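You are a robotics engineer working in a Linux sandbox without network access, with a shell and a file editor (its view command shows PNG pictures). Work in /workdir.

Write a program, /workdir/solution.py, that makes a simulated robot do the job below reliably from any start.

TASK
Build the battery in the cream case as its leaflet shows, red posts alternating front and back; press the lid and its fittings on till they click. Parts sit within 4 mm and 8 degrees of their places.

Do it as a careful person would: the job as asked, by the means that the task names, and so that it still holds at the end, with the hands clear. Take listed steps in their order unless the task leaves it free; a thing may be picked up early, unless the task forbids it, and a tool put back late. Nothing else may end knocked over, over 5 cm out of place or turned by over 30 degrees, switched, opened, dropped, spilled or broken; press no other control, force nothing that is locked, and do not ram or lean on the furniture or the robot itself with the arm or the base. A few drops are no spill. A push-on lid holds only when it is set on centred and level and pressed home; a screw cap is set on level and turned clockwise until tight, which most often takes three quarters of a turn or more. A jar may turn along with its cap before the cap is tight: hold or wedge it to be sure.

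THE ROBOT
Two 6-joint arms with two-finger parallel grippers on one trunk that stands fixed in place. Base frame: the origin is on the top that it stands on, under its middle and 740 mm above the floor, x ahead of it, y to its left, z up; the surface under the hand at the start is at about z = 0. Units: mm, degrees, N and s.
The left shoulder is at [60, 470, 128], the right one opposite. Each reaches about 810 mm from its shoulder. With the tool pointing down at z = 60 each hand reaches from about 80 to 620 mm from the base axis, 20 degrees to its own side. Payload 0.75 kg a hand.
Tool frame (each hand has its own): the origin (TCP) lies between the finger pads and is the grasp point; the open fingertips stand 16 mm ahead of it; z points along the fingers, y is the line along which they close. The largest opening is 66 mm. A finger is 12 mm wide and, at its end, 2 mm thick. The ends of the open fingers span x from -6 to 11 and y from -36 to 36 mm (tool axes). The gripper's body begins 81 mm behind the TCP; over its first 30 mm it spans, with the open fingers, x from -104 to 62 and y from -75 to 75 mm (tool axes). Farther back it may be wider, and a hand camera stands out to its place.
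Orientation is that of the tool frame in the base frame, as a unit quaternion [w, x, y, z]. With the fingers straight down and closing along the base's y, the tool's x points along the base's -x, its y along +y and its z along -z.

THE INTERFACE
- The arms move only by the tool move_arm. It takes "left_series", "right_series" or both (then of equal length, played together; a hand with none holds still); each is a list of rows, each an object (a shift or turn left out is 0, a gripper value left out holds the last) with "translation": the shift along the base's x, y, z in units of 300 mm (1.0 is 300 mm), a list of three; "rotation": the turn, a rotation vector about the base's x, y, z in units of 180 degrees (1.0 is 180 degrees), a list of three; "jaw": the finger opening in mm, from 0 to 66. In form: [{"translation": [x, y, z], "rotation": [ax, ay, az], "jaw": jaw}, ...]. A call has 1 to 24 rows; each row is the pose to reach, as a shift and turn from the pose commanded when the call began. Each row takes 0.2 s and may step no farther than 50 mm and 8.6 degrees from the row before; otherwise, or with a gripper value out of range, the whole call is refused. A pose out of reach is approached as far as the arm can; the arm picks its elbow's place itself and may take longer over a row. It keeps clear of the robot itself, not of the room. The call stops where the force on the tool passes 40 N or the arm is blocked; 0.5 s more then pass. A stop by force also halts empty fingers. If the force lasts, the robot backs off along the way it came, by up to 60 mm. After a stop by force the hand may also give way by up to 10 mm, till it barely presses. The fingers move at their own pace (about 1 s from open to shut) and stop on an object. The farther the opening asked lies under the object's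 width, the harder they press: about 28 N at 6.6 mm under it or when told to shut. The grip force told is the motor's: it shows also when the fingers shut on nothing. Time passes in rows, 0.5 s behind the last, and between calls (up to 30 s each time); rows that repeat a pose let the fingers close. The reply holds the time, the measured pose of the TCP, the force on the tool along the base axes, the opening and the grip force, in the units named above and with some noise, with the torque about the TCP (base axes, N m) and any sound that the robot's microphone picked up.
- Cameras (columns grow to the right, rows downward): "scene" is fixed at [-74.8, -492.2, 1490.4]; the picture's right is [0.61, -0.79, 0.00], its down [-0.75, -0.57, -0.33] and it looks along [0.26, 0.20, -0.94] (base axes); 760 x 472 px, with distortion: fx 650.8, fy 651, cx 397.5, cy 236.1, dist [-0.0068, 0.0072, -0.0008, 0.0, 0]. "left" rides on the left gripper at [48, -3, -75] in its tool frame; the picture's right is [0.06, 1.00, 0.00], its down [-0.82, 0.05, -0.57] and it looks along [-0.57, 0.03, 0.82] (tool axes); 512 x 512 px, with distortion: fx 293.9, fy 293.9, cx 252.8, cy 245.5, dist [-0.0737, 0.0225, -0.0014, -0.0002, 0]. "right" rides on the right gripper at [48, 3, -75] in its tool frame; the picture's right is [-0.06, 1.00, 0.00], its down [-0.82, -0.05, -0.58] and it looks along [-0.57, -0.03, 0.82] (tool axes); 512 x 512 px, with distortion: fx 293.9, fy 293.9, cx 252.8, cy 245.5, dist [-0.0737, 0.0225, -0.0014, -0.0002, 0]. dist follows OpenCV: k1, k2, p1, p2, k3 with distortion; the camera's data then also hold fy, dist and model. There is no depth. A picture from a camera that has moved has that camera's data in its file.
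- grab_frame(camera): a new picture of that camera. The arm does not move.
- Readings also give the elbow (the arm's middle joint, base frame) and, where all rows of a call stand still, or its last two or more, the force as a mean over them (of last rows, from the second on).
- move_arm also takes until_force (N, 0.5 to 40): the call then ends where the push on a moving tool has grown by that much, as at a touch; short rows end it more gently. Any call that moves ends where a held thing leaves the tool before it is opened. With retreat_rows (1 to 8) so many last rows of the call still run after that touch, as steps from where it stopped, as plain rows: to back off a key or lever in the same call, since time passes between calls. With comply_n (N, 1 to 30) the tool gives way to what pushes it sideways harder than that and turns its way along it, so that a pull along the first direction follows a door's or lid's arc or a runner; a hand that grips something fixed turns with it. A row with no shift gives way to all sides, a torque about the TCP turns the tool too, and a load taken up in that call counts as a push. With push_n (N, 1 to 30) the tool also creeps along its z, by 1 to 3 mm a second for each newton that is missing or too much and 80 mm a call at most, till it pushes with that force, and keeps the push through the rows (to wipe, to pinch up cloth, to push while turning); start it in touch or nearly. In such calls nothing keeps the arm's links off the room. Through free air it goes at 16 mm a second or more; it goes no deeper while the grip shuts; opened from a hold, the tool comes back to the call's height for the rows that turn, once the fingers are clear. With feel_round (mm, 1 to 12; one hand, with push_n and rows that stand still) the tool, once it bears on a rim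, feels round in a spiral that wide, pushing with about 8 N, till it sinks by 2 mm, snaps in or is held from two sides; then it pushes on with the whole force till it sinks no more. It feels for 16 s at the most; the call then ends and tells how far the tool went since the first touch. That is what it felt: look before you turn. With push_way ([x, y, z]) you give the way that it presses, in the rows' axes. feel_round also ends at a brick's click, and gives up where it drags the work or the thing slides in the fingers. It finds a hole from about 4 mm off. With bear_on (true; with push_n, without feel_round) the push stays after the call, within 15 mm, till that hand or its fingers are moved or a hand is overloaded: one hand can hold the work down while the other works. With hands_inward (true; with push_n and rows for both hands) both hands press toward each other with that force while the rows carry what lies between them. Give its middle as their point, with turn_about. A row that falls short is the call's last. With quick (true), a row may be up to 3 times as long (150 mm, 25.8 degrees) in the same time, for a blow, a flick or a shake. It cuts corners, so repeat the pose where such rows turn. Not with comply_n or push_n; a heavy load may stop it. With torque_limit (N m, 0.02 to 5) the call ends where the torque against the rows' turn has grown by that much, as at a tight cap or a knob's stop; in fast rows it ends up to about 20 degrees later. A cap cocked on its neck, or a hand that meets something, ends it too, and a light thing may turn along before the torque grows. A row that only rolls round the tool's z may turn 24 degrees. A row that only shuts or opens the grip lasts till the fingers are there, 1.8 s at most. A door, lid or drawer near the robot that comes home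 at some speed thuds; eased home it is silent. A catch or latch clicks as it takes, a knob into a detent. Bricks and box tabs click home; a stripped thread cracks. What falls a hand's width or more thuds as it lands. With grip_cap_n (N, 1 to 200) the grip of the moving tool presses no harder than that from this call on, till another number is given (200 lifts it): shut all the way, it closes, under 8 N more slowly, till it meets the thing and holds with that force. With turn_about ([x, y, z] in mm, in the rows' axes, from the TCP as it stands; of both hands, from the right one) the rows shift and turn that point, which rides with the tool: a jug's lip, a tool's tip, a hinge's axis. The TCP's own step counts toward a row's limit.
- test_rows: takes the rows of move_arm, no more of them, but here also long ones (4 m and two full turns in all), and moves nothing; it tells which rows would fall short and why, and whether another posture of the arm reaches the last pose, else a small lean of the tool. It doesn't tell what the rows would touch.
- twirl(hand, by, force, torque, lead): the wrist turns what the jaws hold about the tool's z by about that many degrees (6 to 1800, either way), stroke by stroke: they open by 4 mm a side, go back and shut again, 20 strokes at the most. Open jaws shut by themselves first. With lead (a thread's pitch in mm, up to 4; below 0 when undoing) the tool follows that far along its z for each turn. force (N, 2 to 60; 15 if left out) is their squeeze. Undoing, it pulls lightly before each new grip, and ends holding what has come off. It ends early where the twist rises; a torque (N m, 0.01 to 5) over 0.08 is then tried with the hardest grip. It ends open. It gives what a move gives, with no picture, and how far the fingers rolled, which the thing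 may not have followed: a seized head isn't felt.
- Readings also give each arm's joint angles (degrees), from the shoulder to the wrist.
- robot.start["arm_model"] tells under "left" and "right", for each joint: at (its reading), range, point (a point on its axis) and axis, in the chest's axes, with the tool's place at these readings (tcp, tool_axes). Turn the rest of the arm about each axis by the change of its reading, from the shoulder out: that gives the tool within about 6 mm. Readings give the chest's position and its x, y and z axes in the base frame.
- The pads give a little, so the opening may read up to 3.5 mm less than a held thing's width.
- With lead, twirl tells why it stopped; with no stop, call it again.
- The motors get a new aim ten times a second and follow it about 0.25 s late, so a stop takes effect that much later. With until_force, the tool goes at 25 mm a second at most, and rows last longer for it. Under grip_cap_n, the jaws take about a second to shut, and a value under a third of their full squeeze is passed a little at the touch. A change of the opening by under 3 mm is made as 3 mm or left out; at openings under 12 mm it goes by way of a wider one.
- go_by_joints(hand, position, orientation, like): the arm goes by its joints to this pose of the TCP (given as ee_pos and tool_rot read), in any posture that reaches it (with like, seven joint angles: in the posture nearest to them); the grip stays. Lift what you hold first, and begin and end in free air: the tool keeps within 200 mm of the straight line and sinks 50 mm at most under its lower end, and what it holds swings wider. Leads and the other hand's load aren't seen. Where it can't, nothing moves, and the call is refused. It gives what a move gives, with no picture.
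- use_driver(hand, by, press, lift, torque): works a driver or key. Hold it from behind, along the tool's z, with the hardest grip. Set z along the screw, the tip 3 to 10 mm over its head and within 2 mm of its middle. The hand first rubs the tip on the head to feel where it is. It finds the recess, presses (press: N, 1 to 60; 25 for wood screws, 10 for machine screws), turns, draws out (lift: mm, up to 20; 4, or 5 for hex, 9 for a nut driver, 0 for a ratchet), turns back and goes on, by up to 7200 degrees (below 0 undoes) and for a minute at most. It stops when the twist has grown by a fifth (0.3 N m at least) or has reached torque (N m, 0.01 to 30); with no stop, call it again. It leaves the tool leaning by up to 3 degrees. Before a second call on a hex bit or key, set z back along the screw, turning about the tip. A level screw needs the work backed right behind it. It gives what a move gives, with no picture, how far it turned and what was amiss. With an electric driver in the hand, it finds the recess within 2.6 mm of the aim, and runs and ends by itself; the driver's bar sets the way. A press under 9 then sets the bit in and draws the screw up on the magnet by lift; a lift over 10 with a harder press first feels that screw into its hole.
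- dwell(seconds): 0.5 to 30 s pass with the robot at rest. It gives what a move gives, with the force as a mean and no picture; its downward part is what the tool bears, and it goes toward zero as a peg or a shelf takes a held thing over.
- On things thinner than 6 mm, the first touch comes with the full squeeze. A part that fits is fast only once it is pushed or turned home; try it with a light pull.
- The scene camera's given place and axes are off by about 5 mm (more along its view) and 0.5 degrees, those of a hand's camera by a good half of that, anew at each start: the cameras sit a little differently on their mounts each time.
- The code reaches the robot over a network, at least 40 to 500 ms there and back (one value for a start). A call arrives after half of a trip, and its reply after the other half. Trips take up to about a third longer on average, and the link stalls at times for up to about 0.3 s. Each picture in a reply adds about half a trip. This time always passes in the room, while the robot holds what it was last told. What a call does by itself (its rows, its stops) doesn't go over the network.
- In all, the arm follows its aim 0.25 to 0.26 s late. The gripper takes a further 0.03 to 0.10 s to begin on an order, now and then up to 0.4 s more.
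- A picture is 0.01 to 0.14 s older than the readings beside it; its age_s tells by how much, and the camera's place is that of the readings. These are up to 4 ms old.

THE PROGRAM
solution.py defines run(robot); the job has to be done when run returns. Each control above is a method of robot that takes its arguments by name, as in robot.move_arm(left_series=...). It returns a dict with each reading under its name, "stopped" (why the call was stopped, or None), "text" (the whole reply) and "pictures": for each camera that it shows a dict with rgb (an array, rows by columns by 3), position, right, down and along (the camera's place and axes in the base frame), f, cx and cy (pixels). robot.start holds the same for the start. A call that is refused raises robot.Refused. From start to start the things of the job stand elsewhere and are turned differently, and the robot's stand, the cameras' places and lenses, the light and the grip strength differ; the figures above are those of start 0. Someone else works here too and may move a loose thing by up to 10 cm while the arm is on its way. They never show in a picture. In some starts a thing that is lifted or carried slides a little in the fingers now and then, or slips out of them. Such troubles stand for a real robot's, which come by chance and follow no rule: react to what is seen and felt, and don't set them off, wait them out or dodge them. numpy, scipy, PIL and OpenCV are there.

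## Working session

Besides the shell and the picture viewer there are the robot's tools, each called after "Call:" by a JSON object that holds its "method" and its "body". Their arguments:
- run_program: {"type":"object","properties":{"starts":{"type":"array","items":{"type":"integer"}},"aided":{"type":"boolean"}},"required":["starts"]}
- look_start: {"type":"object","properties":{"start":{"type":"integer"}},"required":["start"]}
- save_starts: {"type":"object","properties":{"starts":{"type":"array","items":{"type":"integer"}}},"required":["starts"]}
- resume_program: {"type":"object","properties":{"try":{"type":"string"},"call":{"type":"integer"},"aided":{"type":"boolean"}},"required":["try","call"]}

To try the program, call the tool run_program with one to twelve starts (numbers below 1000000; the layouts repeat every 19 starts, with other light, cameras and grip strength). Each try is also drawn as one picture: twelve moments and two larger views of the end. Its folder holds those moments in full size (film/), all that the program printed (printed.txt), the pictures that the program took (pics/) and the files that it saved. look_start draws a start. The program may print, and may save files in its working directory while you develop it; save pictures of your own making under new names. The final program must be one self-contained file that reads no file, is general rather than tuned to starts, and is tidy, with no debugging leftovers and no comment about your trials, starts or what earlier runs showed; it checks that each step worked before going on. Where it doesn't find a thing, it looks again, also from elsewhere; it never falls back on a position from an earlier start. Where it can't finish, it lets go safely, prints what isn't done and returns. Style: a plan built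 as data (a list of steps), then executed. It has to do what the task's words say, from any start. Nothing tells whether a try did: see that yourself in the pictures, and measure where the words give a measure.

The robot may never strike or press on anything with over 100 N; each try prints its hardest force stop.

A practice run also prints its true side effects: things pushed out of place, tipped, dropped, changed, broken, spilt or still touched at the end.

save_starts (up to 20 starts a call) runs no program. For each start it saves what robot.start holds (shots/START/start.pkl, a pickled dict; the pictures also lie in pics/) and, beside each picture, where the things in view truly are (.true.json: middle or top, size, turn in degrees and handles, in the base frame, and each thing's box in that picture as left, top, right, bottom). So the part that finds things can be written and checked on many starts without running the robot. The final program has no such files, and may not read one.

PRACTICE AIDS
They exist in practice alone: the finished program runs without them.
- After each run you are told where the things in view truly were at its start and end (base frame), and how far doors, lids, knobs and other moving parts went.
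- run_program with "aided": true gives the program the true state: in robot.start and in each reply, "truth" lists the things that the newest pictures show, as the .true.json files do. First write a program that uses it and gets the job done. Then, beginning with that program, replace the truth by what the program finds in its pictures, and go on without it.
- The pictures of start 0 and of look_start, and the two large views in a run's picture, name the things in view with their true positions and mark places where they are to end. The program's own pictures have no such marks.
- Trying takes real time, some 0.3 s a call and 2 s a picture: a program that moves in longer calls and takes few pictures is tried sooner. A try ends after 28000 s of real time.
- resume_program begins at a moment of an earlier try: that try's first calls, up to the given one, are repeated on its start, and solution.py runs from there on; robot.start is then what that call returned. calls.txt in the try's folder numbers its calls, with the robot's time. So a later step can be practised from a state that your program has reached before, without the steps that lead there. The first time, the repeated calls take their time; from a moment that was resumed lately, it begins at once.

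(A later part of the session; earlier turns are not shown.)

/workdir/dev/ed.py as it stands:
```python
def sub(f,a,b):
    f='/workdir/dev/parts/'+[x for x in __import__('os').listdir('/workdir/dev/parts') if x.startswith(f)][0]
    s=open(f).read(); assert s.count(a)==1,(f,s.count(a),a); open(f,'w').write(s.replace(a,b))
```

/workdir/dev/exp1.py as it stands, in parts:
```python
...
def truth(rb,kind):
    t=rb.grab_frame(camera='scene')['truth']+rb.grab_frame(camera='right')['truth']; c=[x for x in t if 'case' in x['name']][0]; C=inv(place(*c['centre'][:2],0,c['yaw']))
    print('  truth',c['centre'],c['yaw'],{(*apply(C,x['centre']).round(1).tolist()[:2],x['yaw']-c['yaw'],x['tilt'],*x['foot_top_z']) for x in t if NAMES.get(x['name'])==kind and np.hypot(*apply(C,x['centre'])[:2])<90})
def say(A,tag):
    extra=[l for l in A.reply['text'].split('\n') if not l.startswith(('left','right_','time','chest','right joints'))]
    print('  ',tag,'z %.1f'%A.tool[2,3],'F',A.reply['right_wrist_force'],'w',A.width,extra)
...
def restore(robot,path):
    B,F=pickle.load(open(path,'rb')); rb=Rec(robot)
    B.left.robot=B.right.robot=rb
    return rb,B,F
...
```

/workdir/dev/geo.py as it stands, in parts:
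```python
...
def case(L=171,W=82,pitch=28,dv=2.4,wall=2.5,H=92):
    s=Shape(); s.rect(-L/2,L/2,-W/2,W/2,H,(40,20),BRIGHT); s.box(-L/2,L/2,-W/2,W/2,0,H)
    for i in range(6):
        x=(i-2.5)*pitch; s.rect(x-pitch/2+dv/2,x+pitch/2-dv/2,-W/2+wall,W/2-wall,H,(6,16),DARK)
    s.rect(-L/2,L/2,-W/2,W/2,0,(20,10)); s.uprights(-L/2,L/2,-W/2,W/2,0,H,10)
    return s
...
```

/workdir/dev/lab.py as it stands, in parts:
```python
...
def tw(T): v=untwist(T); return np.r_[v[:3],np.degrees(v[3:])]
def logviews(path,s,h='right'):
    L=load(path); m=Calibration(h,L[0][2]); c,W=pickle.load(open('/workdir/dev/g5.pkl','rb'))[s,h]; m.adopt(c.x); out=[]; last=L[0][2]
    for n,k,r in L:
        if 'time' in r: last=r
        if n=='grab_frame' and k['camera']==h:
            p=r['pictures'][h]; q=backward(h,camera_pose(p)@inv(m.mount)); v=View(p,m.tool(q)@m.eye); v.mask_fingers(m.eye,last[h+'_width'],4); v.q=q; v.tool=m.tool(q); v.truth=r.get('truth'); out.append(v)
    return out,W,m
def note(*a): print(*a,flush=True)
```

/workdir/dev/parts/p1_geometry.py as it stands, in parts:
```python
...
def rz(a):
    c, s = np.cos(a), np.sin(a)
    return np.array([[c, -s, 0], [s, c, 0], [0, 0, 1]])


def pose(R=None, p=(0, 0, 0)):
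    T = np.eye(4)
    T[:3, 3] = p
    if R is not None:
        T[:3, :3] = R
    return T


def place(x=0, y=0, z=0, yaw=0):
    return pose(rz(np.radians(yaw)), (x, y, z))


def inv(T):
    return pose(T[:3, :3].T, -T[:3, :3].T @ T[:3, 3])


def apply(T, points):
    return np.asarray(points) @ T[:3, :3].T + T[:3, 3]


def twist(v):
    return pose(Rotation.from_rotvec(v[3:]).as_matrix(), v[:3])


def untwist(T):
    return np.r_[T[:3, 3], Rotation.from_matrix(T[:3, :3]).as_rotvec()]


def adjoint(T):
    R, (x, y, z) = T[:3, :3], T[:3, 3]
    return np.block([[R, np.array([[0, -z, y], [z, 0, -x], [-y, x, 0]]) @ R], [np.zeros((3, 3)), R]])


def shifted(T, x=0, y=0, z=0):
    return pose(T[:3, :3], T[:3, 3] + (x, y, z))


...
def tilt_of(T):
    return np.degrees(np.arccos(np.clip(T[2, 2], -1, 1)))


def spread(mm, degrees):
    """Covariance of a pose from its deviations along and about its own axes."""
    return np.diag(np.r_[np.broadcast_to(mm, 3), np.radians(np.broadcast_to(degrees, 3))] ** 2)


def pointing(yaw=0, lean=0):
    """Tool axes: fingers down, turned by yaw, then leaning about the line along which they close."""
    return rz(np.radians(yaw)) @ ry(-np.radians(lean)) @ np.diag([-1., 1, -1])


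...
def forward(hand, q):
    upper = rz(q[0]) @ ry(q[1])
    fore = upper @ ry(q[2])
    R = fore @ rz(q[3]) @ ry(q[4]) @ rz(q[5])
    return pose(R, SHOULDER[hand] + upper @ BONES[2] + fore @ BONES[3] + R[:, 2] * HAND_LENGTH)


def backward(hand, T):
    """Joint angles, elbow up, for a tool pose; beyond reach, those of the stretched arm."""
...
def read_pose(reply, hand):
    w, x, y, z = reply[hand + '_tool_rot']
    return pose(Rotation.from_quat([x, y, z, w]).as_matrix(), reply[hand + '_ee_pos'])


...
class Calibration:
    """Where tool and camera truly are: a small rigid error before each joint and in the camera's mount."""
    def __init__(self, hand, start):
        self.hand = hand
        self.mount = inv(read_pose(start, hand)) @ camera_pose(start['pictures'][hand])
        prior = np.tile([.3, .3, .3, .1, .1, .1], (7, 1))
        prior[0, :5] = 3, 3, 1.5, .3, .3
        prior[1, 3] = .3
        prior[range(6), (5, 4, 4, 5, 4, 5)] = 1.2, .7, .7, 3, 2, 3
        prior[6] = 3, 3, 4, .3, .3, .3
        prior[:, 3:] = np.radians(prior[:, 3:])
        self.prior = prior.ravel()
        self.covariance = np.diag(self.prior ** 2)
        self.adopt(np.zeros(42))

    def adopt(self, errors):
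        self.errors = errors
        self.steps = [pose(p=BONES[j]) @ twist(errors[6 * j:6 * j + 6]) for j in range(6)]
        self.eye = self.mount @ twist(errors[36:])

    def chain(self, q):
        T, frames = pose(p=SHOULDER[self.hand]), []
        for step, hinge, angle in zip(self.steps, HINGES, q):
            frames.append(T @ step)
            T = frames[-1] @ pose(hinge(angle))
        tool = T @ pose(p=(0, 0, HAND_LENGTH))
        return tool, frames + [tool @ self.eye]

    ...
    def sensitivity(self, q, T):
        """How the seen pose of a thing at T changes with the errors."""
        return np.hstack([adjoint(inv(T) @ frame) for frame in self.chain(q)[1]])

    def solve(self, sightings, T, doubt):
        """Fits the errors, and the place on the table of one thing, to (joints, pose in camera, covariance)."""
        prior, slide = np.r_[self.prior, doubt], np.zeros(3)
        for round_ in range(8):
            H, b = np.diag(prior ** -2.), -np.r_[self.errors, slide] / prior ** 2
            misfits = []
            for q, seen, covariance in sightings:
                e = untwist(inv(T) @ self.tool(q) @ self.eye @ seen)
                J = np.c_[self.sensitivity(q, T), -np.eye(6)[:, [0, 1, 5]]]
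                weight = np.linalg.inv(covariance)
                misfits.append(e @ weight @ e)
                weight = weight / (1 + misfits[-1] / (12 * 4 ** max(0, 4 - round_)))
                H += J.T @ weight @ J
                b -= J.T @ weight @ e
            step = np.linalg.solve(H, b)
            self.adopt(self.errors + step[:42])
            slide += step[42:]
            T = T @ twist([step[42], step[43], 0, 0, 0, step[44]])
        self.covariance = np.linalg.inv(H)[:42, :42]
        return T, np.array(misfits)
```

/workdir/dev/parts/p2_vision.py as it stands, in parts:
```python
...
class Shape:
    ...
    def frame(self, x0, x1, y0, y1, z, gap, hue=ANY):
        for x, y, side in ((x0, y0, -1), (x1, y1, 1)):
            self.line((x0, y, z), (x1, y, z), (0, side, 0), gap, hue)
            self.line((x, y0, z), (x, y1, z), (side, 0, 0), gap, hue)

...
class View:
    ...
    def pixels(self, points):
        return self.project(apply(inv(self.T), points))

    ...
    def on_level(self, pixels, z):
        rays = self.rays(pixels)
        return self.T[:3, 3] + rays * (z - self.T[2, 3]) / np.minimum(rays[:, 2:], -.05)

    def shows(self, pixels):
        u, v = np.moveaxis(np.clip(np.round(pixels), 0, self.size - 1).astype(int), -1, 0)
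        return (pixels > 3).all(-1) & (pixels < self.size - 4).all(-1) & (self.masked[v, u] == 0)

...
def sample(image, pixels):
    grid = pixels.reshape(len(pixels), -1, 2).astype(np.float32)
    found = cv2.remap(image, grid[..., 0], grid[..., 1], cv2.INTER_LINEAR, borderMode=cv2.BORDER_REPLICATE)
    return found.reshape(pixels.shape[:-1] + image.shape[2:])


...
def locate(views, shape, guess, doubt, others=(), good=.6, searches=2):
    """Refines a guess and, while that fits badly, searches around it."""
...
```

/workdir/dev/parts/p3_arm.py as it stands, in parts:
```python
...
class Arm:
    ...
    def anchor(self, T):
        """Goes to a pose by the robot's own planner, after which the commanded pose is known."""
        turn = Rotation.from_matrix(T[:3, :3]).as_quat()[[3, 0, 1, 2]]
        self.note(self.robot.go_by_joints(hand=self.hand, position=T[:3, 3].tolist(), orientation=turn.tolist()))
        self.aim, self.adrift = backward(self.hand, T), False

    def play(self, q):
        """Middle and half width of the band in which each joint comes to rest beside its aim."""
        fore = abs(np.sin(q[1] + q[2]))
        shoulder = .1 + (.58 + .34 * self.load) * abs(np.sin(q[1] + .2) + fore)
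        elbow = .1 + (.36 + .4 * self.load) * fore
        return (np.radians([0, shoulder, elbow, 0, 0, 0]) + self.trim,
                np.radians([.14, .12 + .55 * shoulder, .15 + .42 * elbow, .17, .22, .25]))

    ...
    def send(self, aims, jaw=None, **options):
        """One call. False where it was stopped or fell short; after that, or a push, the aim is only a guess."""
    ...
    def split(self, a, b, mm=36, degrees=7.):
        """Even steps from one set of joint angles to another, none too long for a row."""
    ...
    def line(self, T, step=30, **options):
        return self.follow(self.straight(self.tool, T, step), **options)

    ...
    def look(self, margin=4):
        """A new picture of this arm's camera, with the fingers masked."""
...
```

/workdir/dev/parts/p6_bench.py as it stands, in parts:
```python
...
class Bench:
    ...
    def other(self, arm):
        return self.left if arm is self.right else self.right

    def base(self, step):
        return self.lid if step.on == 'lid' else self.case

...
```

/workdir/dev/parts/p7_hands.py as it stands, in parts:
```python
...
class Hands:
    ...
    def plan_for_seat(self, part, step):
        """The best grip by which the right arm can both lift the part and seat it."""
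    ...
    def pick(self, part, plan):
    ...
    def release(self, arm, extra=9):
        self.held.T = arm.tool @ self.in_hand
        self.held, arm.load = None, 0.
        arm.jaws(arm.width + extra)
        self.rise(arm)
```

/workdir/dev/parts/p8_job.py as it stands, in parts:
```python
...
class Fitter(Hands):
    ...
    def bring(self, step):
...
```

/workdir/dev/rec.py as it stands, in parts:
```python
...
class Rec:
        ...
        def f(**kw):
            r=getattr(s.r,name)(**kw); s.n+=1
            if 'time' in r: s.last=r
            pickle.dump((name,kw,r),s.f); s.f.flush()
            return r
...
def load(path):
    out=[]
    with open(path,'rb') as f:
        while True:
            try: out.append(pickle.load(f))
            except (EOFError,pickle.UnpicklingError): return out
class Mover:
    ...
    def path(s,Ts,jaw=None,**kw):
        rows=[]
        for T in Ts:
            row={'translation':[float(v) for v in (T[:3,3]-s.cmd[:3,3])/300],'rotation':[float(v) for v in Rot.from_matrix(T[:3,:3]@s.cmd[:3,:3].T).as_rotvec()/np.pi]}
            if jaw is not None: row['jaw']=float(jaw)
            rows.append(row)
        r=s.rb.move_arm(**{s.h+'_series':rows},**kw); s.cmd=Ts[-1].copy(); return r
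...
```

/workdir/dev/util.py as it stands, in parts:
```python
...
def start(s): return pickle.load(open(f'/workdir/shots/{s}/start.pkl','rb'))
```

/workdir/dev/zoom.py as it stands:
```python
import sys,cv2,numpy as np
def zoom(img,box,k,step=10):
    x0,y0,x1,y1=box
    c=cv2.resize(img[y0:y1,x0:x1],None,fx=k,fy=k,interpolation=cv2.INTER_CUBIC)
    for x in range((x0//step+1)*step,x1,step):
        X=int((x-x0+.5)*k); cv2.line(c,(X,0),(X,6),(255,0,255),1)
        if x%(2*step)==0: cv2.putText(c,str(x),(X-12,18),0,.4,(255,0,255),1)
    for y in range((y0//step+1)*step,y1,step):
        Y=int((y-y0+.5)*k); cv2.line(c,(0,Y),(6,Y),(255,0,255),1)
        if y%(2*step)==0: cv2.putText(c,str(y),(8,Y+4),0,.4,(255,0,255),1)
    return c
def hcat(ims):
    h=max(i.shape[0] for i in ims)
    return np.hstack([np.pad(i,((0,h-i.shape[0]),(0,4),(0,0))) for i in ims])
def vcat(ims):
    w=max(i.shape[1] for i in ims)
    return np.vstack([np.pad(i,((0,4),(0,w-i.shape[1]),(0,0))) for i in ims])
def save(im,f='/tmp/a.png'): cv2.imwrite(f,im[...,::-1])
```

Call:
{"method": "resume_program", "body": {"try": "012_start14", "call": 194, "aided": true}}

```text
start 14: the program ran to its end; ended at 408 s after 223 calls; force stops 0; side effects: none; picture: runs/014_start14/film.png
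truly, at the start (base frame, mm): empty battery case middle [257.0, -99.0, 46.0], turned -93.0 degrees; plate pack middle [282.0, 201.0, 60.0], turned -88.0 degrees; plate pack middle [172.0, 82.0, 52.0], turned 95.0 degrees; plate pack middle [101.0, -72.0, 52.0], turned 121.0 degrees; plate pack middle [159.0, 272.0, 52.0], turned 175.0 degrees; plate pack middle [124.0, 172.0, 52.0], turned 166.0 degrees; plate pack middle [434.0, 11.0, 52.0], turned -86.0 degrees; cell link middle [363.0, -438.0, 5.0], turned -72.0 degrees; cell link middle [439.0, -251.0, 5.0], turned -56.0 degrees; cell link middle [248.0, -454.0, 5.0], turned -48.0 degrees; cell link middle [455.0, -393.0, 5.0], turned -134.0 degrees; cell link middle [370.0, -286.0, 5.0], turned -88.0 degrees; terminal pillar middle [352.0, -104.0, 20.0], turned -125.0 degrees; terminal pillar middle [221.0, -393.0, 20.0], turned -169.0 degrees; blue battery lid middle [433.0, -110.0, 20.0], turned -90.0 degrees; yellow vent strip middle [106.0, -174.0, 10.0], turned 163.0 degrees
truly, at the end (base frame, mm): empty battery case middle [263.0, -98.0, 46.0], turned -96.0 degrees; plate pack middle [282.0, 201.0, 60.0], turned -88.0 degrees; plate pack middle [159.0, 272.0, 52.0], turned 175.0 degrees; plate pack middle [124.0, 172.0, 52.0], turned 166.0 degrees; plate pack middle [434.0, 11.0, 52.0], turned -86.0 degrees; cell link middle [439.0, -251.0, 5.0], turned -56.0 degrees; cell link middle [248.0, -454.0, 5.0], turned -48.0 degrees; cell link middle [455.0, -393.0, 5.0], turned -134.0 degrees; cell link middle [370.0, -286.0, 5.0], turned -88.0 degrees; terminal pillar middle [352.0, -104.0, 20.0], turned -125.0 degrees; blue battery lid middle [263.0, -98.0, 108.0], turned -95.0 degrees; yellow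 vent strip middle [276.0, -57.0, 130.0], turned 85.0 degrees; yellow vent strip middle [268.0, -140.0, 129.0], turned 84.0 degrees; green charge eye middle [235.0, -109.0, 127.0], turned 9.0 degrees; red post cap middle [247.0, -26.0, 127.0], turned 38.0 degrees; black post cap middle [234.0, -165.0, 127.0], turned -64.0 degrees
 [-0.02 -0.34  4.79  0.06 -0.04  0.29]
  sunk 4.7 [-0.9, -0.4, 1.8]
   down z 145.2 F [4.5, 6.9, 2.5] w 16.8 []
   at [ 0.28 -0.13 -0.3  -0.13 -0.16 -0.03]
   push 10 z 144.6 F [0.5, 0.2, 11.4] w 16.8 []
   at [ 0.67 -0.46 -0.84 -0.73 -1.32 -0.15]
   push 18 z 143.2 F [-1.6, -2.2, 20.5] w 16.8 ['heard: snap']
   at [ 0.86 -0.01 -2.12 -0.94 -2.06 -0.11]
   at [ 0.07 -0.23 -1.63 -0.93  0.1   0.1 ]
  anchor jump [  2.73   1.04 -15.53  -0.72   1.23   0.09] 324.0
  truth [261.0, -98.0, 46.0] -96.0 {(-42.2, 9.6, 180.0, 0, 120.0, 140.0), (41.4, 8.4, 180.0, 0, 119.0, 139.0)}
checkpoint 2 151
== red cap 325.1 151
plan 1.5 0.3918721415116421 180.0
confirm red cap 0.56 58 [ 1.16  0.52 -0.04 -0.04  0.01 -0.  ]
confirm red cap 0.47 130 [ 0.09 -0.73 -0.13 -0.1  -0.1   0.  ]
confirm red cap 0.55 72 [ 1.37 -0.63 -0.56  0.14 -0.1  -0.  ]
  see 0.56 0.50 113 [-0.26 -0.99  7.33  0.12 -0.61 -0.05]
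  see 0.54 0.62 107 [-1.77 -0.51  4.77  0.39 -0.52  0.01]
  see 0.59 0.70 88 [-0.66  0.43  4.64  0.59 -0.82  0.21]
  see 0.54 0.58 99 [-0.29 -0.46  4.39  0.42 -0.96  0.14]
  sunk 2.7 [0.4, 0.8, 3.3]
  sunk 9.3 [-1.8, -2.6, 1.1]
   down z 140.7 F [5.4, 12.7, 1.5] w 22.4 []
   at [-0.38  0.67 -0.92 -0.13 -0.12 -0.2 ]
   push 10 z 139.7 F [2.9, 5.7, 12.4] w 22.4 []
   at [ 0.56 -0.28 -1.81 -1.29 -1.33 -0.19]
   push 18 z 138.5 F [0.1, -1.4, 22.0] w 22.4 ['heard: snap']
   at [ 0.27 -0.64 -2.97 -1.97 -1.88 -0.34]
   at [-0.36 -1.42 -0.73 -1.66 -2.83 -0.27]
  anchor jump [  2.27  -2.9  -20.97   1.6    0.31  -0.04] 369.6
  truth [261.0, -98.0, 46.0] -96.0 {(-70.1, -21.4, 133.0, 0, 115.0, 138.0)}
checkpoint 3 191
== black cap 370.8 191
plan 1.5 0.6098112724420888 169.99999999999997
confirm black cap 0.78 52 [ 0.63 -0.71 -0.04 -0.03 -0.16  0.  ]
confirm black cap 0.66 117 [ 0.3  -0.19 -0.24 -0.08 -0.24 -0.  ]
confirm black cap 0.58 70 [ 0.15 -0.05 -0.33 -0.01 -0.03 -0.  ]
  see 0.57 0.64 105 [ 0.16  0.64  9.34 -0.38 -0.2  -0.19]
  see 0.59 0.65 100 [ 0.4   0.    4.31  0.24 -0.82 -0.27]
  sunk 5.8 [1.1, 0.6, 3.0]
   down z 140.6 F [3.6, 5.9, 1.7] w 22.8 []
   at [-1.16  0.03 -0.32 -0.    0.36  0.11]
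   push 10 z 139.7 F [0.0, -1.3, 12.9] w 22.8 []
   at [-1.98 -0.22 -1.13 -0.73  1.35  0.15]
   push 18 z 138.4 F [-3.0, -4.9, 19.5] w 22.8 ['heard: snap']
   at [-2.77 -0.26 -2.36 -0.99  1.87 -0.02]
   at [-1.93  0.3  -2.56  0.11 -0.17  0.11]
  anchor jump [  4.02  -0.82 -10.84   1.     1.31  -0.2 ] 406.6
  truth [263.0, -98.0, 46.0] -96.0 {(69.7, -21.8, 32.0, 0, 115.0, 138.0)}
checkpoint 4 223
```

```bash
cd /workdir && grep -v "^  see\|^confirm" runs/014_start14/printed.txt | head -48 | cut -c1-150
```

```text
== charge eye 191.8 2
plan 1.6 0.019177205578237197 180.0
  sunk -0.2 [-1.3, -4.6, 10.4]
  sunk -0.1 [-3.4, -9.9, 14.5]
  sunk 0.3 [-3.2, -5.9, 10.4]
  sunk 0.3 [-3.7, -9.4, 14.9]
  sunk 0.5 [-4.4, -10.7, 10.3]
  sunk 0.5 [-4.6, -9.9, 14.5]
  sunk 0.9 [-1.5, -3.0, 6.7]
  sunk 2.2 [-4.5, -6.4, 11.6]
   down z 146.1 F [1.5, 2.1, 12.2] w 15.5 []
   at [-0.6  -0.51  5.69  0.1  -0.37  0.03]
   push 10 z 146.1 F [1.1, 0.2, 14.3] w 15.5 []
   at [-0.42 -0.58  5.61 -0.11 -0.53 -0.05]
   push 18 z 145.1 F [-1.2, -3.2, 20.9] w 15.5 []
   at [ 0.16 -0.62  4.6  -0.43 -1.39 -0.08]
   push 28 z 141.6 F [-1.6, -3.5, 31.2] w 15.5 ['heard: snap']
   at [ 1.73 -1.32  1.19 -0.75 -2.26 -0.02]
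   at [ 1.81 -1.2   1.16 -0.93 -2.4  -0.03]
  anchor jump [ -3.09  -2.88 -22.64   1.61  -1.53  -0.21] 245.7
  truth [260.0, -99.0, 46.0] -96.0 {(13.8, -25.7, 105.0, 3, 117.0, 137.0)}
checkpoint 0 68
== vent strip at the + end 246.9 68
plan 0.4 0.05562658863609485 180.0
  sunk 7.3 [-2.7, -4.9, 4.2]
   down z 144.5 F [4.8, 8.8, 5.1] w 16.8 []
   at [ 0.9  -0.29  0.11  0.01  0.09  0.17]
   push 10 z 144.1 F [4.2, 5.2, 11.0] w 16.8 []
   at [ 1.11 -0.44 -0.38 -0.34 -1.3   0.16]
   push 18 z 143.8 F [1.1, -1.5, 20.3] w 16.8 []
   at [ 1.49 -0.53 -0.61 -0.63 -2.12  0.21]
   push 28 z 143.8 F [-1.9, -5.5, 31.0] w 16.8 []
   at [ 2.18 -0.68 -0.63 -0.92 -2.93  0.42]
   at [ 2.14 -0.85 -0.86 -1.32 -1.8   0.41]
  anchor jump [ -3.42  -1.71 -19.22   0.62  -1.47  -0.02] 286.9
  truth [261.0, -98.0, 46.0] -96.0 {(-42.2, 9.6, 180.0, 0, 120.0, 140.0)}
checkpoint 1 113
== vent strip at the - end 288.1 113
plan 0.4 0.25848229815328483 180.0
  sunk 4.7 [-0.9, -0.4, 1.8]
   down z 145.2 F [4.5, 6.9, 2.5] w 16.8 []
   at [ 0.28 -0.13 -0.3  -0.13 -0.16 -0.03]
   push 10 z 144.6 F [0.5, 0.2, 11.4] w 16.8 []
   at [ 0.67 -0.46 -0.84 -0.73 -1.32 -0.15]
   push 18 z 143.2 F [-1.6, -2.2, 20.5] w 16.8 ['heard: snap']
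   at [ 0.86 -0.01 -2.12 -0.94 -2.06 -0.11]
   at [ 0.07 -0.23 -1.63 -0.93  0.1   0.1 ]
  anchor jump [  2.73   1.04 -15.53  -0.72   1.23   0.09] 324.0
```

```bash
cd /workdir && python -c "
from PIL import Image
im=Image.open('runs/014_start14/film.png'); im.crop((0,600,1280,1000)).save('/tmp/a.png')"
```

```text
(no output)
```

View /tmp/a.png

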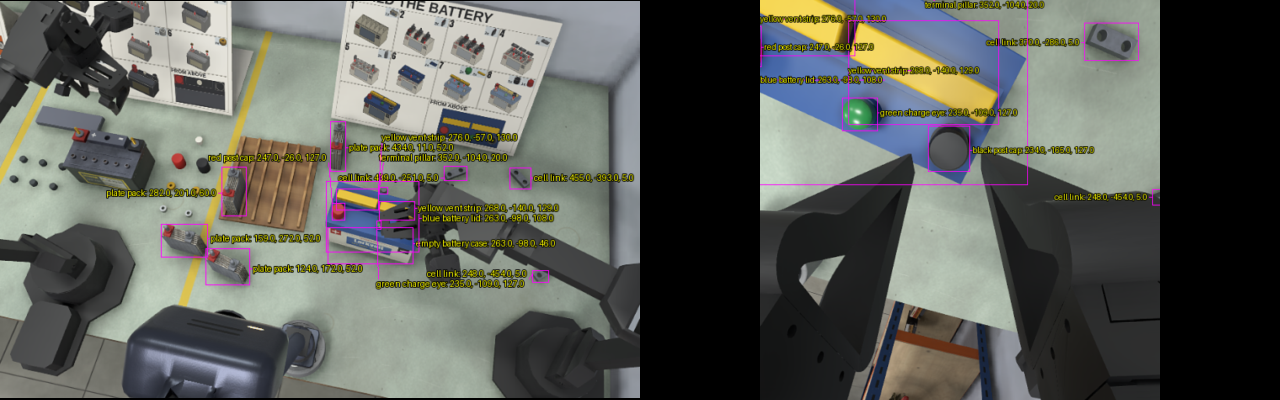

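```bash
cd /workdir/dev
cat > f6.py <<'E'
from lab import *
h='right'; X=[]
for run in sys.argv[1:]:
    L=load('../runs/%s/log.pkl'%run); cmd=None
    for i,(n,k,r) in enumerate(L):
        if n=='go_by_joints' and k['hand']==h:
            o=k['orientation']; cmd=pose(Rotation.from_quat([o[1],o[2],o[3],o[0]]).as_matrix(),k['position'])
        if n=='move_arm' and h+'_series' in k and cmd is not None:
            w=k[h+'_series'][-1]; cmd=pose(Rotation.from_rotvec(np.array(w.get('rotation',[0,0,0]))*np.pi).as_matrix()@cmd[:3,:3],cmd[:3,3]+np.array(w['translation'])*300)
            if r['stopped'] or len(k)>1 or 'reach' in r['text']: cmd=None; continue
            q=backward(h,read_pose(r,h)); qc=backward(h,cmd); m=Calibration(h,L[0][2]) if 'pictures' in L[0][2] and h in L[0][2]['pictures'] else m
            tool,fr=m.chain(q); F=np.array(r[h+'_wrist_force']); M=np.array(r[h+'_moment'])
            tau=[f[:3,a]@(M+np.cross((tool[:3,3]-f[:3,3])/1000,F)) for f,a in zip(fr,(2,1,1,2,1,2))]
            X.append(np.r_[np.degrees(q-qc),tau,np.sin(q[1]+.2),np.sin(q[1]+q[2]),np.sin(q[1]+q[2]+q[4]),r[h+'_width']])
X=np.array(X); print(len(X))
for j in range(6):
    A=np.c_[X[:,6+j],X[:,12:15],np.ones(len(X))]; c=np.linalg.lstsq(A,X[:,j],rcond=None)[0]; print(j,'deg per Nm',c,'res',(A@c-X[:,j]).std().round(3),'tau sd',X[:,6+j].std().round(2),'inverse',1/np.linalg.lstsq(np.c_[X[:,j],A[:,1:]],X[:,6+j],rcond=None)[0][0])
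E
python f6.py 011_start14 010_start14 013_start14 014_start14
```

```text
251
0 deg per Nm [ 0.15 -0.12  0.12 -0.56 -0.06] res 0.138 tau sd 0.24 inverse 2.3991601019285382
1 deg per Nm [ 0.32  1.38  0.71  2.32 -0.2 ] res 0.534 tau sd 2.03 inverse 0.5782519997436902
2 deg per Nm [ 0.12  0.25  0.69  0.31 -0.34] res 0.287 tau sd 1.66 inverse 0.36760572005762615
3 deg per Nm [-0.02  0.04 -0.11  1.15  0.05] res 0.105 tau sd 0.11 inverse -40.454222889956924
4 deg per Nm [ 0.02  0.07 -0.1   0.73  0.14] res 0.265 tau sd 1.53 inverse 2.0408843243226724
5 deg per Nm [ 1.61  0.03  0.41 -0.13 -0.39] res 0.182 tau sd 0.03 inverse 30.8676745596663
```

```bash
cd /workdir/dev && sed -n '1p;194,197p;261,264p' ../runs/014_start14/calls.txt; python - <<'E'
from ed import sub
sub('p3',"""    def jaws(self, width):""","""    def press(self, point):
        \"\"\"Pushes straight down ever harder, each joint by its share so that the tool does not tilt, till
        something clicks; then eases off.\"\"\"
        for force in (11, 18, 24, 29, 33, 35):
            tool, frames = self.model.chain(self.q)
            missing = np.array([0, 0, force]) - self.reply[self.hand + '_wrist_force']
            torque = np.array([F[:3, k] @ np.cross(apply(tool, point) - F[:3, 3], missing) for F, k in zip(frames, AXES)]) / 1000
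            done = self.send(self.split(self.aim, self.aim - SOFTNESS * torque, 8) + [self.aim - SOFTNESS * torque])
            clicked = 'snap' in self.reply['text'] or 'click' in self.reply['text']
            note('   press', force, self.reply[self.hand + '_wrist_force'], tw(inv(tool) @ self.tool), clicked)
            if clicked or not done:
                break
        self.send(self.split(self.aim, self.q - self.play(self.q)[0]))
        return clicked

    def jaws(self, width):""")
sub('p3',"zip(frames, (2, 1, 1))], 1)","zip(frames, AXES[:3])], 1)")
sub('p1',"HAND_LENGTH = 199.75\n","AXES = (2, 1, 1, 2, 1, 2)\nSOFTNESS = np.radians([.25, .28, .28, .6, .6, 0])  # turn of each joint under 1 N m\nHAND_LENGTH = 199.75\n")
E
cat >> exp1.py <<'E'
def do(rb,B,F,step,part):
    A=B.right; print('==',step.name,A.reply['time'],rb.n); t=time.time(); plan=F.plan_for_seat(part,step); print('plan',round(time.time()-t,1),plan.cost,tilt_of(plan.hold))
    F.pick(part,plan); seat=F.bring(step); base=B.base(step); T=base.T@seat@inv(F.in_hand)
    A.line(shifted(T,z=-2),12,free=False); say(A,'down'); print('   at',tw(inv(base.T@seat)@A.tool@F.in_hand))
    if step.clicks: A.press(F.in_hand[:3,3]); say(A,'eased'); print('   at',tw(inv(base.T@seat)@A.tool@F.in_hand))
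    F.release(A); part.on=base; part.seat=seat; part.T=base.T@seat; truth(rb,part.kind); A.look()
E
cat > ../solution.py <<'E'
import sys; sys.path.insert(0,'/workdir/dev')
from exp1 import *
def run(robot):
    rb,B,F=restore(robot,'/workdir/runs/012_start14/ck_4.pkl'); P=B.parts; S={s.name:s for s in PLAN}
    A=B.right; A.adrift=B.left.adrift=True; A.trim*=0; B.put(B.lid,B.case.T@place(0,0,88)); B.lid.seat=place(0,0,88)
    A.note(rb.move_arm(right_series=[{'translation':[0,0,.15]}])); A.anchor(forward('right',A.q))
    for k,(name,i) in enumerate((('vent strip at the + end',12),('charge eye',16),('red cap',14))):
        try: do(rb,B,F,S[name],P[i])
        except Trouble as e:
            print('TROUBLE',e); break
E
sed -i 's/^def note(\*a): print(\*a,flush=True)/_nf=[None]\ndef note(*a):\n    if _nf[0] is None: _nf[0]=open("notes.txt" if "runs" in os.getcwd() else "\/tmp\/notes.txt","w")\n    print(*a,file=_nf[0],flush=True)/' lab.py; sed -i 's/print(/note(/g' exp1.py
```

```text
1 1.9 s go_by_joints
194 190.2 s move_arm
195 191.0 s move_arm
196 191.8 s go_by_joints
197 192.8 s test_rows
261 246.0 s grab_frame
262 246.9 s move_arm
263 247.1 s test_rows
264 249.3 s move_arm
```

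Call:
{"method": "resume_program", "body": {"try": "012_start14", "call": 194, "aided": true}}

```text
start 14: the program ran to its end; ended at 300 s after 117 calls; force stops 0; side effects: none; picture: runs/015_start14/film.png
truly, at the start (base frame, mm): empty battery case middle [257.0, -99.0, 46.0], turned -93.0 degrees; plate pack middle [282.0, 201.0, 60.0], turned -88.0 degrees; plate pack middle [172.0, 82.0, 52.0], turned 95.0 degrees; plate pack middle [101.0, -72.0, 52.0], turned 121.0 degrees; plate pack middle [159.0, 272.0, 52.0], turned 175.0 degrees; plate pack middle [124.0, 172.0, 52.0], turned 166.0 degrees; plate pack middle [434.0, 11.0, 52.0], turned -86.0 degrees; cell link middle [363.0, -438.0, 5.0], turned -72.0 degrees; cell link middle [439.0, -251.0, 5.0], turned -56.0 degrees; cell link middle [248.0, -454.0, 5.0], turned -48.0 degrees; cell link middle [455.0, -393.0, 5.0], turned -134.0 degrees; cell link middle [370.0, -286.0, 5.0], turned -88.0 degrees; terminal pillar middle [352.0, -104.0, 20.0], turned -125.0 degrees; terminal pillar middle [221.0, -393.0, 20.0], turned -169.0 degrees; blue battery lid middle [433.0, -110.0, 20.0], turned -90.0 degrees; yellow vent strip middle [106.0, -174.0, 10.0], turned 163.0 degrees
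truly, at the end (base frame, mm): empty battery case middle [258.0, -94.0, 46.0], turned -99.0 degrees; plate pack middle [282.0, 201.0, 60.0], turned -88.0 degrees; plate pack middle [159.0, 272.0, 52.0], turned 175.0 degrees; plate pack middle [124.0, 172.0, 52.0], turned 166.0 degrees; plate pack middle [434.0, 11.0, 52.0], turned -86.0 degrees; cell link middle [439.0, -251.0, 5.0], turned -56.0 degrees; cell link middle [455.0, -393.0, 5.0], turned -134.0 degrees; cell link middle [370.0, -286.0, 5.0], turned -88.0 degrees; blue battery lid middle [258.0, -94.0, 108.0], turned -99.0 degrees; yellow vent strip middle [273.0, -54.0, 129.0], turned 81.0 degrees; yellow vent strip middle [233.0, -296.0, 10.0], turned 98.0 degrees; green charge eye middle [230.0, -104.0, 127.0], turned 66.0 degrees; red post cap middle [247.0, -22.0, 127.0], turned -22.0 degrees; drying board middle [337.0, 140.0, 10.0], turned -88.0 degrees; refilled battery middle [298.0, 480.0, 58.0], turned -90.0 degrees; red terminal boot middle [343.0, 350.0, 15.0], turned -90.0 degrees
```

```bash
cd /workdir && grep -v "^  see\|^confirm" runs/015_start14/notes.txt | cut -c1-150
```

```text
== vent strip at the + end 191.8 2
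plan 0.4 0.10041330806750254 180.0
  sunk 0.9 [-2.4, -6.4, 6.9]
  sunk 7.6 [-3.6, -7.0, 1.4]
   down z 145.8 F [6.0, 10.8, 3.1] w 16.8 []
   at [ 0.31  0.05  0.37 -0.22  0.11  0.04]
   press 11 [-1.3, -4.3, 5.6] [-2.38 -1.48  0.04  0.21 -1.05 -0.27] False
   press 18 [3.2, 5.4, 20.7] [-0.39  0.08  1.32 -0.09 -0.08  0.08] False
   press 24 [-1.8, -3.8, 23.6] [ 0.28 -0.22  0.79  0.01  0.16  0.16] True
   eased z 143.9 F [-2.4, -4.4, -3.4] w 16.8 []
   at [ 3.26 -1.66 -1.56 -0.35 -0.85  0.09]
  truth [261.0, -99.0, 46.0] -95.0 {(-42.0, 9.4, 179.0, 0, 119.0, 139.0)}
== charge eye 231.0 46
plan 1.6 0.0152392511531682 180.0
  sunk 1.5 [-2.4, -5.9, 8.0]
   down z 147.6 F [0.6, -1.2, 9.5] w 15.5 []
   at [ 0.12 -0.62  5.73 -0.69 -0.32  0.05]
   press 11 [0.9, 2.2, 14.3] [0.23 0.49 1.09 0.24 0.11 0.32] False
   press 18 [-0.6, -1.5, 17.9] [ 0.09  0.1   0.71  0.11 -0.01 -0.01] False
   press 24 [-0.5, -2.2, 21.6] [-0.02 -0.19  0.59 -0.11  0.01  0.11] False
   press 29 [0.8, 4.7, 28.4] [-0.01  0.06  3.89 -0.35 -0.11 -0.14] True
   eased z 141.5 F [-1.0, -1.3, 3.8] w 15.5 []
   at [-0.39 -0.32 -0.36 -0.59 -0.27 -0.24]
  truth [262.0, -99.0, 46.0] -96.0 {(13.9, -26.7, 165.0, 1, 117.0, 136.0)}
== red cap 265.3 82
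plan 1.5 0.06865447548446918 180.0
  sunk 1.7 [-0.4, 0.8, 2.7]
  sunk 6.8 [-2.7, -4.6, -0.6]
   down z 141.5 F [4.9, 11.7, 1.8] w 22.4 []
   at [ 0.21  0.71 -0.84 -0.03  0.13  0.16]
   press 11 [0.9, 2.0, 5.6] [ 0.34 -5.01  0.28  1.51  0.54 -0.02] False
   press 18 [-4.3, -10.6, 14.6] [-0.26  0.13  1.76 -0.11  0.12  0.21] True
   eased z 139.6 F [1.4, 2.6, 3.4] w 22.4 []
   at [ 5.32  3.03 -2.66  0.11 -1.43 -0.1 ]
  truth [258.0, -94.0, 46.0] -99.0 {(-69.4, -22.1, 77.0, 0, 115.0, 138.0)}
```

```bash
cd /workdir/dev
python - <<'E'
from ed import sub
sub('p3',"""        for force in (11, 18, 24, 29, 33, 35):
            tool, frames = self.model.chain(self.q)
            missing = np.array([0, 0, force]) - self.reply[self.hand + '_wrist_force']
            torque = np.array([F[:3, k] @ np.cross(apply(tool, point) - F[:3, 3], missing) for F, k in zip(frames, AXES)]) / 1000
            done = self.send(self.split(self.aim, self.aim - SOFTNESS * torque, 8) + [self.aim - SOFTNESS * torque])
""","""        aim, felt = self.q - self.play(self.q)[0], 0
        for force in (12, 19, 25, 30, 33, 35):
            tool, frames = self.model.chain(self.q)
            levers = np.array([np.cross(F[:3, k], apply(tool, point) - F[:3, 3])[2] for F, k in zip(frames, AXES)]) / 1000
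            aim = aim - SOFTNESS * levers * np.clip(force - felt, 0, 12)
            done = self.send(self.split(self.aim, aim, 8) + [aim])
            felt = self.reply[self.hand + '_wrist_force'][2]
""")
E
python - <<'E'
from lab import *
import json
for s in range(19):
    st=pickle.load(open('../shots/%d/start.pkl'%s,'rb'))
    print(s,st['left_ee_pos'],st['right_ee_pos'],st['right_width'],end=' | ' if s%2==0 else '\n')
E
cat g5.py | head -50; sed -n 1,40p ../runs/005_start14/solution.py
```

```text
0 [394.8, 470.7, 202.9] [274.7, -316.1, 361.9] 66.0 | 1 [300.2, 470.0, 311.1] [321.8, -353.4, 315.5] 66.0
2 [396.2, 470.7, 264.9] [373.7, -436.2, 270.0] 65.9 | 3 [396.5, 470.7, 289.8] [366.3, -354.7, 295.3] 66.0
4 [396.0, 470.9, 261.2] [383.6, -405.1, 266.6] 66.0 | 5 [395.9, 469.8, 237.5] [325.7, -355.4, 243.3] 66.0
6 [300.5, 470.0, 324.8] [290.0, -302.0, 339.2] 66.0 | 7 [396.0, 469.8, 270.3] [313.5, -276.1, 276.1] 65.9
8 [300.5, 469.5, 318.3] [294.8, -336.4, 323.7] 66.0 | 9 [396.3, 471.5, 282.7] [392.7, -444.0, 287.8] 66.1
10 [300.3, 469.7, 319.6] [329.9, -380.8, 324.5] 65.9 | 11 [396.2, 470.9, 282.3] [320.6, -483.2, 288.9] 66.0
12 [396.3, 469.4, 272.5] [323.9, -470.5, 278.9] 66.0 | 13 [396.4, 471.1, 286.4] [288.8, -427.8, 290.4] 66.1
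14 [284.6, 47.9, 262.3] [286.5, -304.5, 351.0] 66.0 | 15 [396.3, 469.7, 261.6] [308.3, -469.7, 267.9] 66.0
16 [396.4, 469.7, 259.9] [331.5, -475.0, 264.6] 65.9 | 17 [395.5, 469.6, 203.1] [266.9, -323.2, 356.9] 65.9
18 [394.8, 470.2, 202.6] [283.8, -307.1, 347.1] 65.9 | from arm import *
from geo import *
import pickle
D=pickle.load(open('g2.pkl','rb')); out={}
for s,(W,rows) in D.items():
    L=load(f'../runs/005_start{s}/log.pkl')
    for h in ('right','left'):
        c=Cal(h,L[0][2]); obs=[(r['Tt']@r['C'],r['q'],r['T'],r['cov']*.3+camcov(r['T'],.2,.05)) for r in rows if r['h']==h and r['sc']>.78]
        W2,es=c.solve(obs,W,8); print(s,h,np.median(es).round(1),untwist(inv(W)@W2)[:2],c.x[36:39],np.sqrt(np.diag(c.P))[36:39]); out[s,h]=(c,W2)
pickle.dump(out,open('g5.pkl','wb'))
L=load('../runs/005_start6/log.pkl'); ims=[r['pictures']['right']['rgb'] for n,k,r in L[-14:] if n=='grab_frame']
ims=[zoom((255*(i/255.)**.55).astype(np.uint8),(130,130,380,512),2,20) for i in ims[-7:]]
save(vcat([hcat([ims[0],ims[2],ims[6]])]))
import sys; sys.path.insert(0,'/workdir/dev')
from rec import *
np.set_printoptions(precision=2,suppress=True,linewidth=170)
def run(robot):
    rb=Rec(robot); L=Mover(rb,'left'); M=Mover(rb,'right')
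    c=[t for t in robot.start['truth'] if 'case' in t['name']][0]; C=np.array(c['centre'])+[0,0,46]
    L.joints(pose(ori(-20),[300,400,300])); M.joints(pose(ori(0),[280,-300,300]))
    rng=np.random.default_rng(1)
    for A,n in ((M,36),(L,14)):
        k=0
        while k<n:
            R=ori(rng.uniform(-180,180),0); R=Rot.from_rotvec(np.r_[rng.normal(0,.15,2),0]).as_matrix()@R
            a=np.radians(rng.uniform(10,38)); ax=R@np.array([-np.sin(a),rng.uniform(-.15,.15),np.cos(a)])
            T=pose(R,C-rng.uniform(170,330)*ax-R@np.array([48,3,-75.]))
            q=ik(A.h,T)
            if q is None or (q<LO+.1).any() or (q>HI-.1).any() or q[2]<0.45 or T[2,3]<165 or T[0,3]>440 or np.hypot(T[0,3],T[1,3])<170: continue
            if A is M and T[1,3]>0: continue
            try: A.joints(T)
            except robot.Refused as e: continue
            k+=1; rb.grab_frame(camera=A.h)
            if k%6==0:
                for d in ([10,0,0],[0,0,0],[0,10,0],[0,0,0],[0,0,10],[0,0,0]):
                    A.line(pose(T[:3,:3],T[:3,3]+d)); rb.grab_frame(camera=A.h)
        A.joints(pose(ori(0),[300,400 if A is L else -400,250]))
        for w in (50,35,20,0,66):
            A.line(A.cmd,jaw=w); rb.grab_frame(camera=A.h)
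    # left gripper seen from the right hand
    M.joints(pose(ori(90,60),[280,-130,300]))
    for yaw in (0,-45,-90,-135,-179):
        L.joints(pose(ori(yaw),[280,110,260])); rb.grab_frame(camera='right')
    L.line(L.cmd,jaw=20); rb.grab_frame(camera='right')
    L.joints(pose(ori(-90),[280,110,260])); rb.grab_frame(camera='right')
```

```bash
cd /workdir/dev && cat > h1.py <<'E'
from lab import *
rows=[]
for s in (6,9,14):
    V,W,m=logviews('../runs/005_start%d/log.pkl'%s,s); ims=[]
    for side in (-1,1):
        x,z=np.meshgrid(np.arange(-90,90,.5),np.arange(95,-5,-.5)); P=apply(W,np.stack([x,0*x+40.8*side,z],-1))
        best=max(V,key=lambda v:(apply(inv(W),v.T[:3,3])[1]*side-41)/np.linalg.norm(v.T[:3,3]-W[:3,3])*v.shows(v.pixels(P[::10,::10])).mean())
        ims.append(sample(best.rgb,best.pixels(P)).astype(np.uint8))
    rows.append(hcat(ims))
save(vcat(rows))
E
python h1.py
```

```text
(no output)
```

View /tmp/a.png

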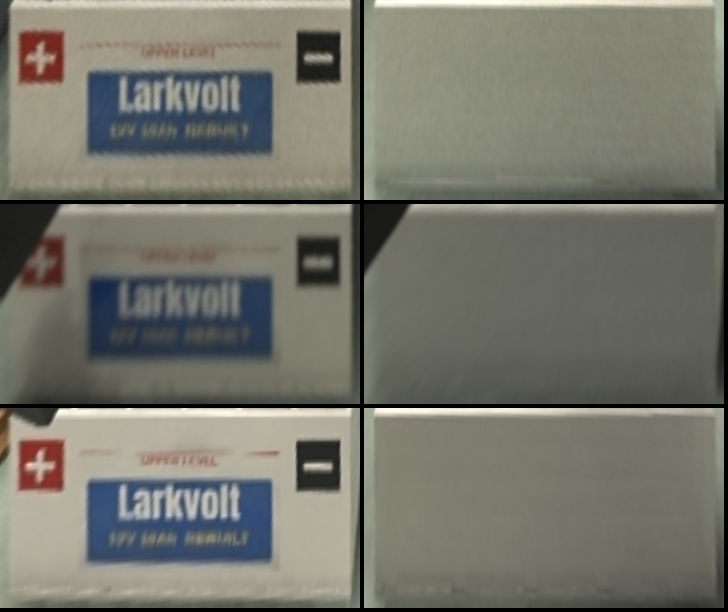

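```bash
cd /workdir/dev && git mv 2>/dev/null; mv parts/p8_job.py parts/p9_job.py; python - <<'E'
from ed import sub
sub('p1','''def pointing(yaw=0, lean=0):''','''def carried(covariance, T):
    """A covariance given in the frame T, as seen from outside that frame."""
    return adjoint(T) @ covariance @ adjoint(T).T


def pointing(yaw=0, lean=0):''')
sub('p1',"""        self.prior = prior.ravel()
        self.covariance = np.diag(self.prior ** 2)
        self.adopt(np.zeros(42))
""","""        self.covariance = np.diag(prior.ravel() ** 2)
        self.adopt(np.zeros(42))
""")
s=open('parts/p1_geometry.py').read(); i=s.index('    def solve(self')
open('parts/p1_geometry.py','w').write(s[:i]+'''    def solve(self, prior, sightings, guess, doubt):
        """Fits the errors and one thing's pose to its sightings: joints, pose in the camera, covariance."""
        errors, covariance = prior
        firm = np.linalg.inv(np.block([[covariance, np.zeros((42, 6))], [np.zeros((6, 42)), doubt]]))
        T = guess
        for round_ in range(8):
            H, b = firm.copy(), -firm @ np.r_[self.errors - errors, untwist(inv(guess) @ T)]
            misfits = []
            for q, seen, covariance in sightings:
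                e = untwist(inv(T) @ self.tool(q) @ self.eye @ seen)
                J = np.c_[self.sensitivity(q, T), -np.eye(6)]
                weight = np.linalg.inv(covariance)
                misfits.append(e @ weight @ e)
                weight = weight / (1 + misfits[-1] / (12 * 8 ** max(0, 4 - round_)))
                H += J.T @ weight @ J
                b -= J.T @ weight @ e
            step = np.linalg.solve(H, b)
            self.adopt(self.errors + step[:42])
            T = T @ twist(step[42:])
        self.covariance = np.linalg.inv(H)[:42, :42]
        return T, np.array(misfits)
''')
E
cat > parts/p6a_find.py <<'E'


# ---------------------------------------------------------------- finding things in pictures

def level_grid(x0, x1, y0, y1, z, cell):
    """Points of a level plane; rows run along y, columns along x."""
    x, y = np.meshgrid(np.arange(x0, x1, cell), np.arange(y0, y1, cell))
    return np.stack([x, y, 0 * x + z], -1).astype(np.float32)


def rim_template(yaw, scale, cell):
    half = int(104 / cell)
    x, y, _ = np.moveaxis(level_grid(-half * cell, (half + 1) * cell, -half * cell, (half + 1) * cell, 0, cell) @ rz(np.radians(yaw)), -1, 0) / scale
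    across = np.minimum(abs(abs(x)[..., None] - (0, 28, 56, 84)).min(2), abs(abs(y) - 39.5))
    outside = np.maximum(abs(x) - 84, abs(y) - 39.5).clip(0)
    lines = np.exp(-.5 * (np.maximum(across, outside) / 3) ** 2)
    near = outside < 8
    lines = (lines - lines[near].mean()) * near
    return (lines / abs(lines).sum()).astype(np.float32)


def find_case(view, cell=2.5):
    """The open case in one picture, by the bright lines of its rim; either end may be taken for +."""
    x, y, _ = view.on_level([(253, 140)], 92)[0]
    grid = level_grid(x - 260, x + 260, y - 260, y + 260, 92, cell)
    pixels = view.pixels(grid)
    white = np.log(sample(cv2.GaussianBlur(view.rgb.min(2), (0, 0), .8), pixels) + 20)
    ridges = cv2.morphologyEx(white, cv2.MORPH_TOPHAT, cv2.getStructuringElement(cv2.MORPH_ELLIPSE, (5, 5)))
    ridges = (ridges / (ridges + .15) * view.shows(pixels)).astype(np.float32)
    peaks = []
    for yaw in range(0, 180, 4):
        for scale in (.95, 1, 1.05):
            match = cv2.filter2D(ridges, -1, rim_template(yaw, scale, cell), borderType=cv2.BORDER_CONSTANT)
            peaks.append((match.max(), match.argmax(), yaw, scale))
    best, tried = Fit(None, None, 0, 0), []
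    doubt = carried(spread((2.5, 2.5, 6), (3, 3, 1.5)), place(z=92))
    for _, index, yaw, scale in sorted(peaks, reverse=True):
        rim = view.T[:3, 3] + (grid.reshape(-1, 3)[index] - view.T[:3, 3]) / scale
        if best.score > .7 or len(tried) == 4:
            break
        if all(np.linalg.norm(rim - other) > 14 for other in tried):
            tried.append(rim)
            fit = locate([view], KINDS['case'].shape, place(*rim - (0, 0, 92), yaw), doubt, good=.72)
            best = fit if fit.score > best.score and fit.count > 150 else best
    return best


def label_side(views, T):
    """Above 0 where the case's label is on the side -y of T, below 0 where it is on the other."""
    x, z = np.meshgrid(np.linspace(-43, 43, 20), (42, 47, 52, 57, 76, 80, 84, 88))
    blueness = []
    for side in (-1, 1):
        face, found = apply(T, np.stack([x, 0 * x + 40.8 * side, z], -1)), []
        for view in views:
            eye, pixels = apply(inv(T), view.T[:3, 3]), view.pixels(face)
            if side * eye[1] - 41 > .15 * np.linalg.norm(eye) and view.shows(pixels).mean() > .9:
                blue = np.log(sample(view.rgb, pixels) + 10) @ BLUE
                found.append(blue[:4].mean() - blue[4:].mean())
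        if found:
            blueness.append(-side * (np.median(found) - .15))
    return sum(blueness)
E
cat > h2.py <<'E'
from lab import *
for s in (6,9,14):
  for h in ('right','left'):
    V,W,m=logviews('../runs/005_start%d/log.pkl'%s,s,h); res=[]; t=time.time()
    print(s,h,'label',label_side(V,W),label_side(V,W@place(yaw=180)))
    V=V[:70:4] if h=='right' else V[:24:3]
    for v in V:
        true=inv(v.T)@W; raw=Calibration.__new__(Calibration); v.T=forward(h,v.q)@m.mount
        f=find_case(v)
        e=99 if f.T is None else min(np.linalg.norm(apply(inv(v.T)@f.T@place(yaw=a),[85,0,92])-apply(true,[85,0,92])) for a in (0,180))
        res.append('%.2f/%.1f'%(f.score,e))
    print(' '.join(res),round((time.time()-t)/len(V),2))
E
python h2.py
```

```text
6 right label 0.23087975492477414 -0.23087975492477414
0.82/27.8 0.91/0.4 0.90/0.5 0.85/0.8 0.91/0.2 0.89/0.2 0.91/0.1 0.89/0.5 0.82/28.0 0.89/0.3 0.91/0.1 0.90/0.1 0.86/0.1 0.89/0.1 0.90/0.3 0.86/0.2 0.91/0.3 0.91/0.2 0.4
6 left label 0.09489579995572564 -0.09489579995572564
0.89/0.3 0.88/0.5 0.89/0.3 0.88/0.6 0.84/0.3 0.88/0.4 0.88/0.3 0.89/0.2 0.4
9 right label 0.19110908121168607 -0.19110908121168607
0.89/0.2 0.89/0.5 0.85/0.6 0.84/0.3 0.87/0.3 0.87/0.2 0.80/3.4 0.88/0.2 0.80/0.1 0.82/1.3 0.83/0.3 0.89/0.6 0.87/0.6 0.87/0.5 0.84/0.2 0.90/0.6 0.83/0.7 0.82/0.5 0.4
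9 left label 0.07319625627249479 -0.07319625627249479
0.86/0.2 0.88/0.4 0.85/0.2 0.86/0.1 0.83/0.1 0.85/0.4 0.81/0.6 0.82/0.3 0.39
14 right label 0.22454529431462283 -0.22454529431462283
0.91/0.3 0.90/0.2 0.90/0.2 0.89/0.1 0.88/0.3 0.89/0.1 0.89/0.3 0.89/0.1 0.92/0.5 0.85/0.3 0.90/0.5 0.88/0.3 0.90/0.4 0.86/0.2 0.80/26.9 0.86/0.1 0.87/28.0 0.91/0.3 0.42
14 left label 0.05300988044142721 -0.05300988044142721
0.81/0.2 0.65/1.4 0.84/0.2 0.85/0.1 0.84/0.2 0.76/0.7 0.82/0.2 0.82/0.2 0.55
```

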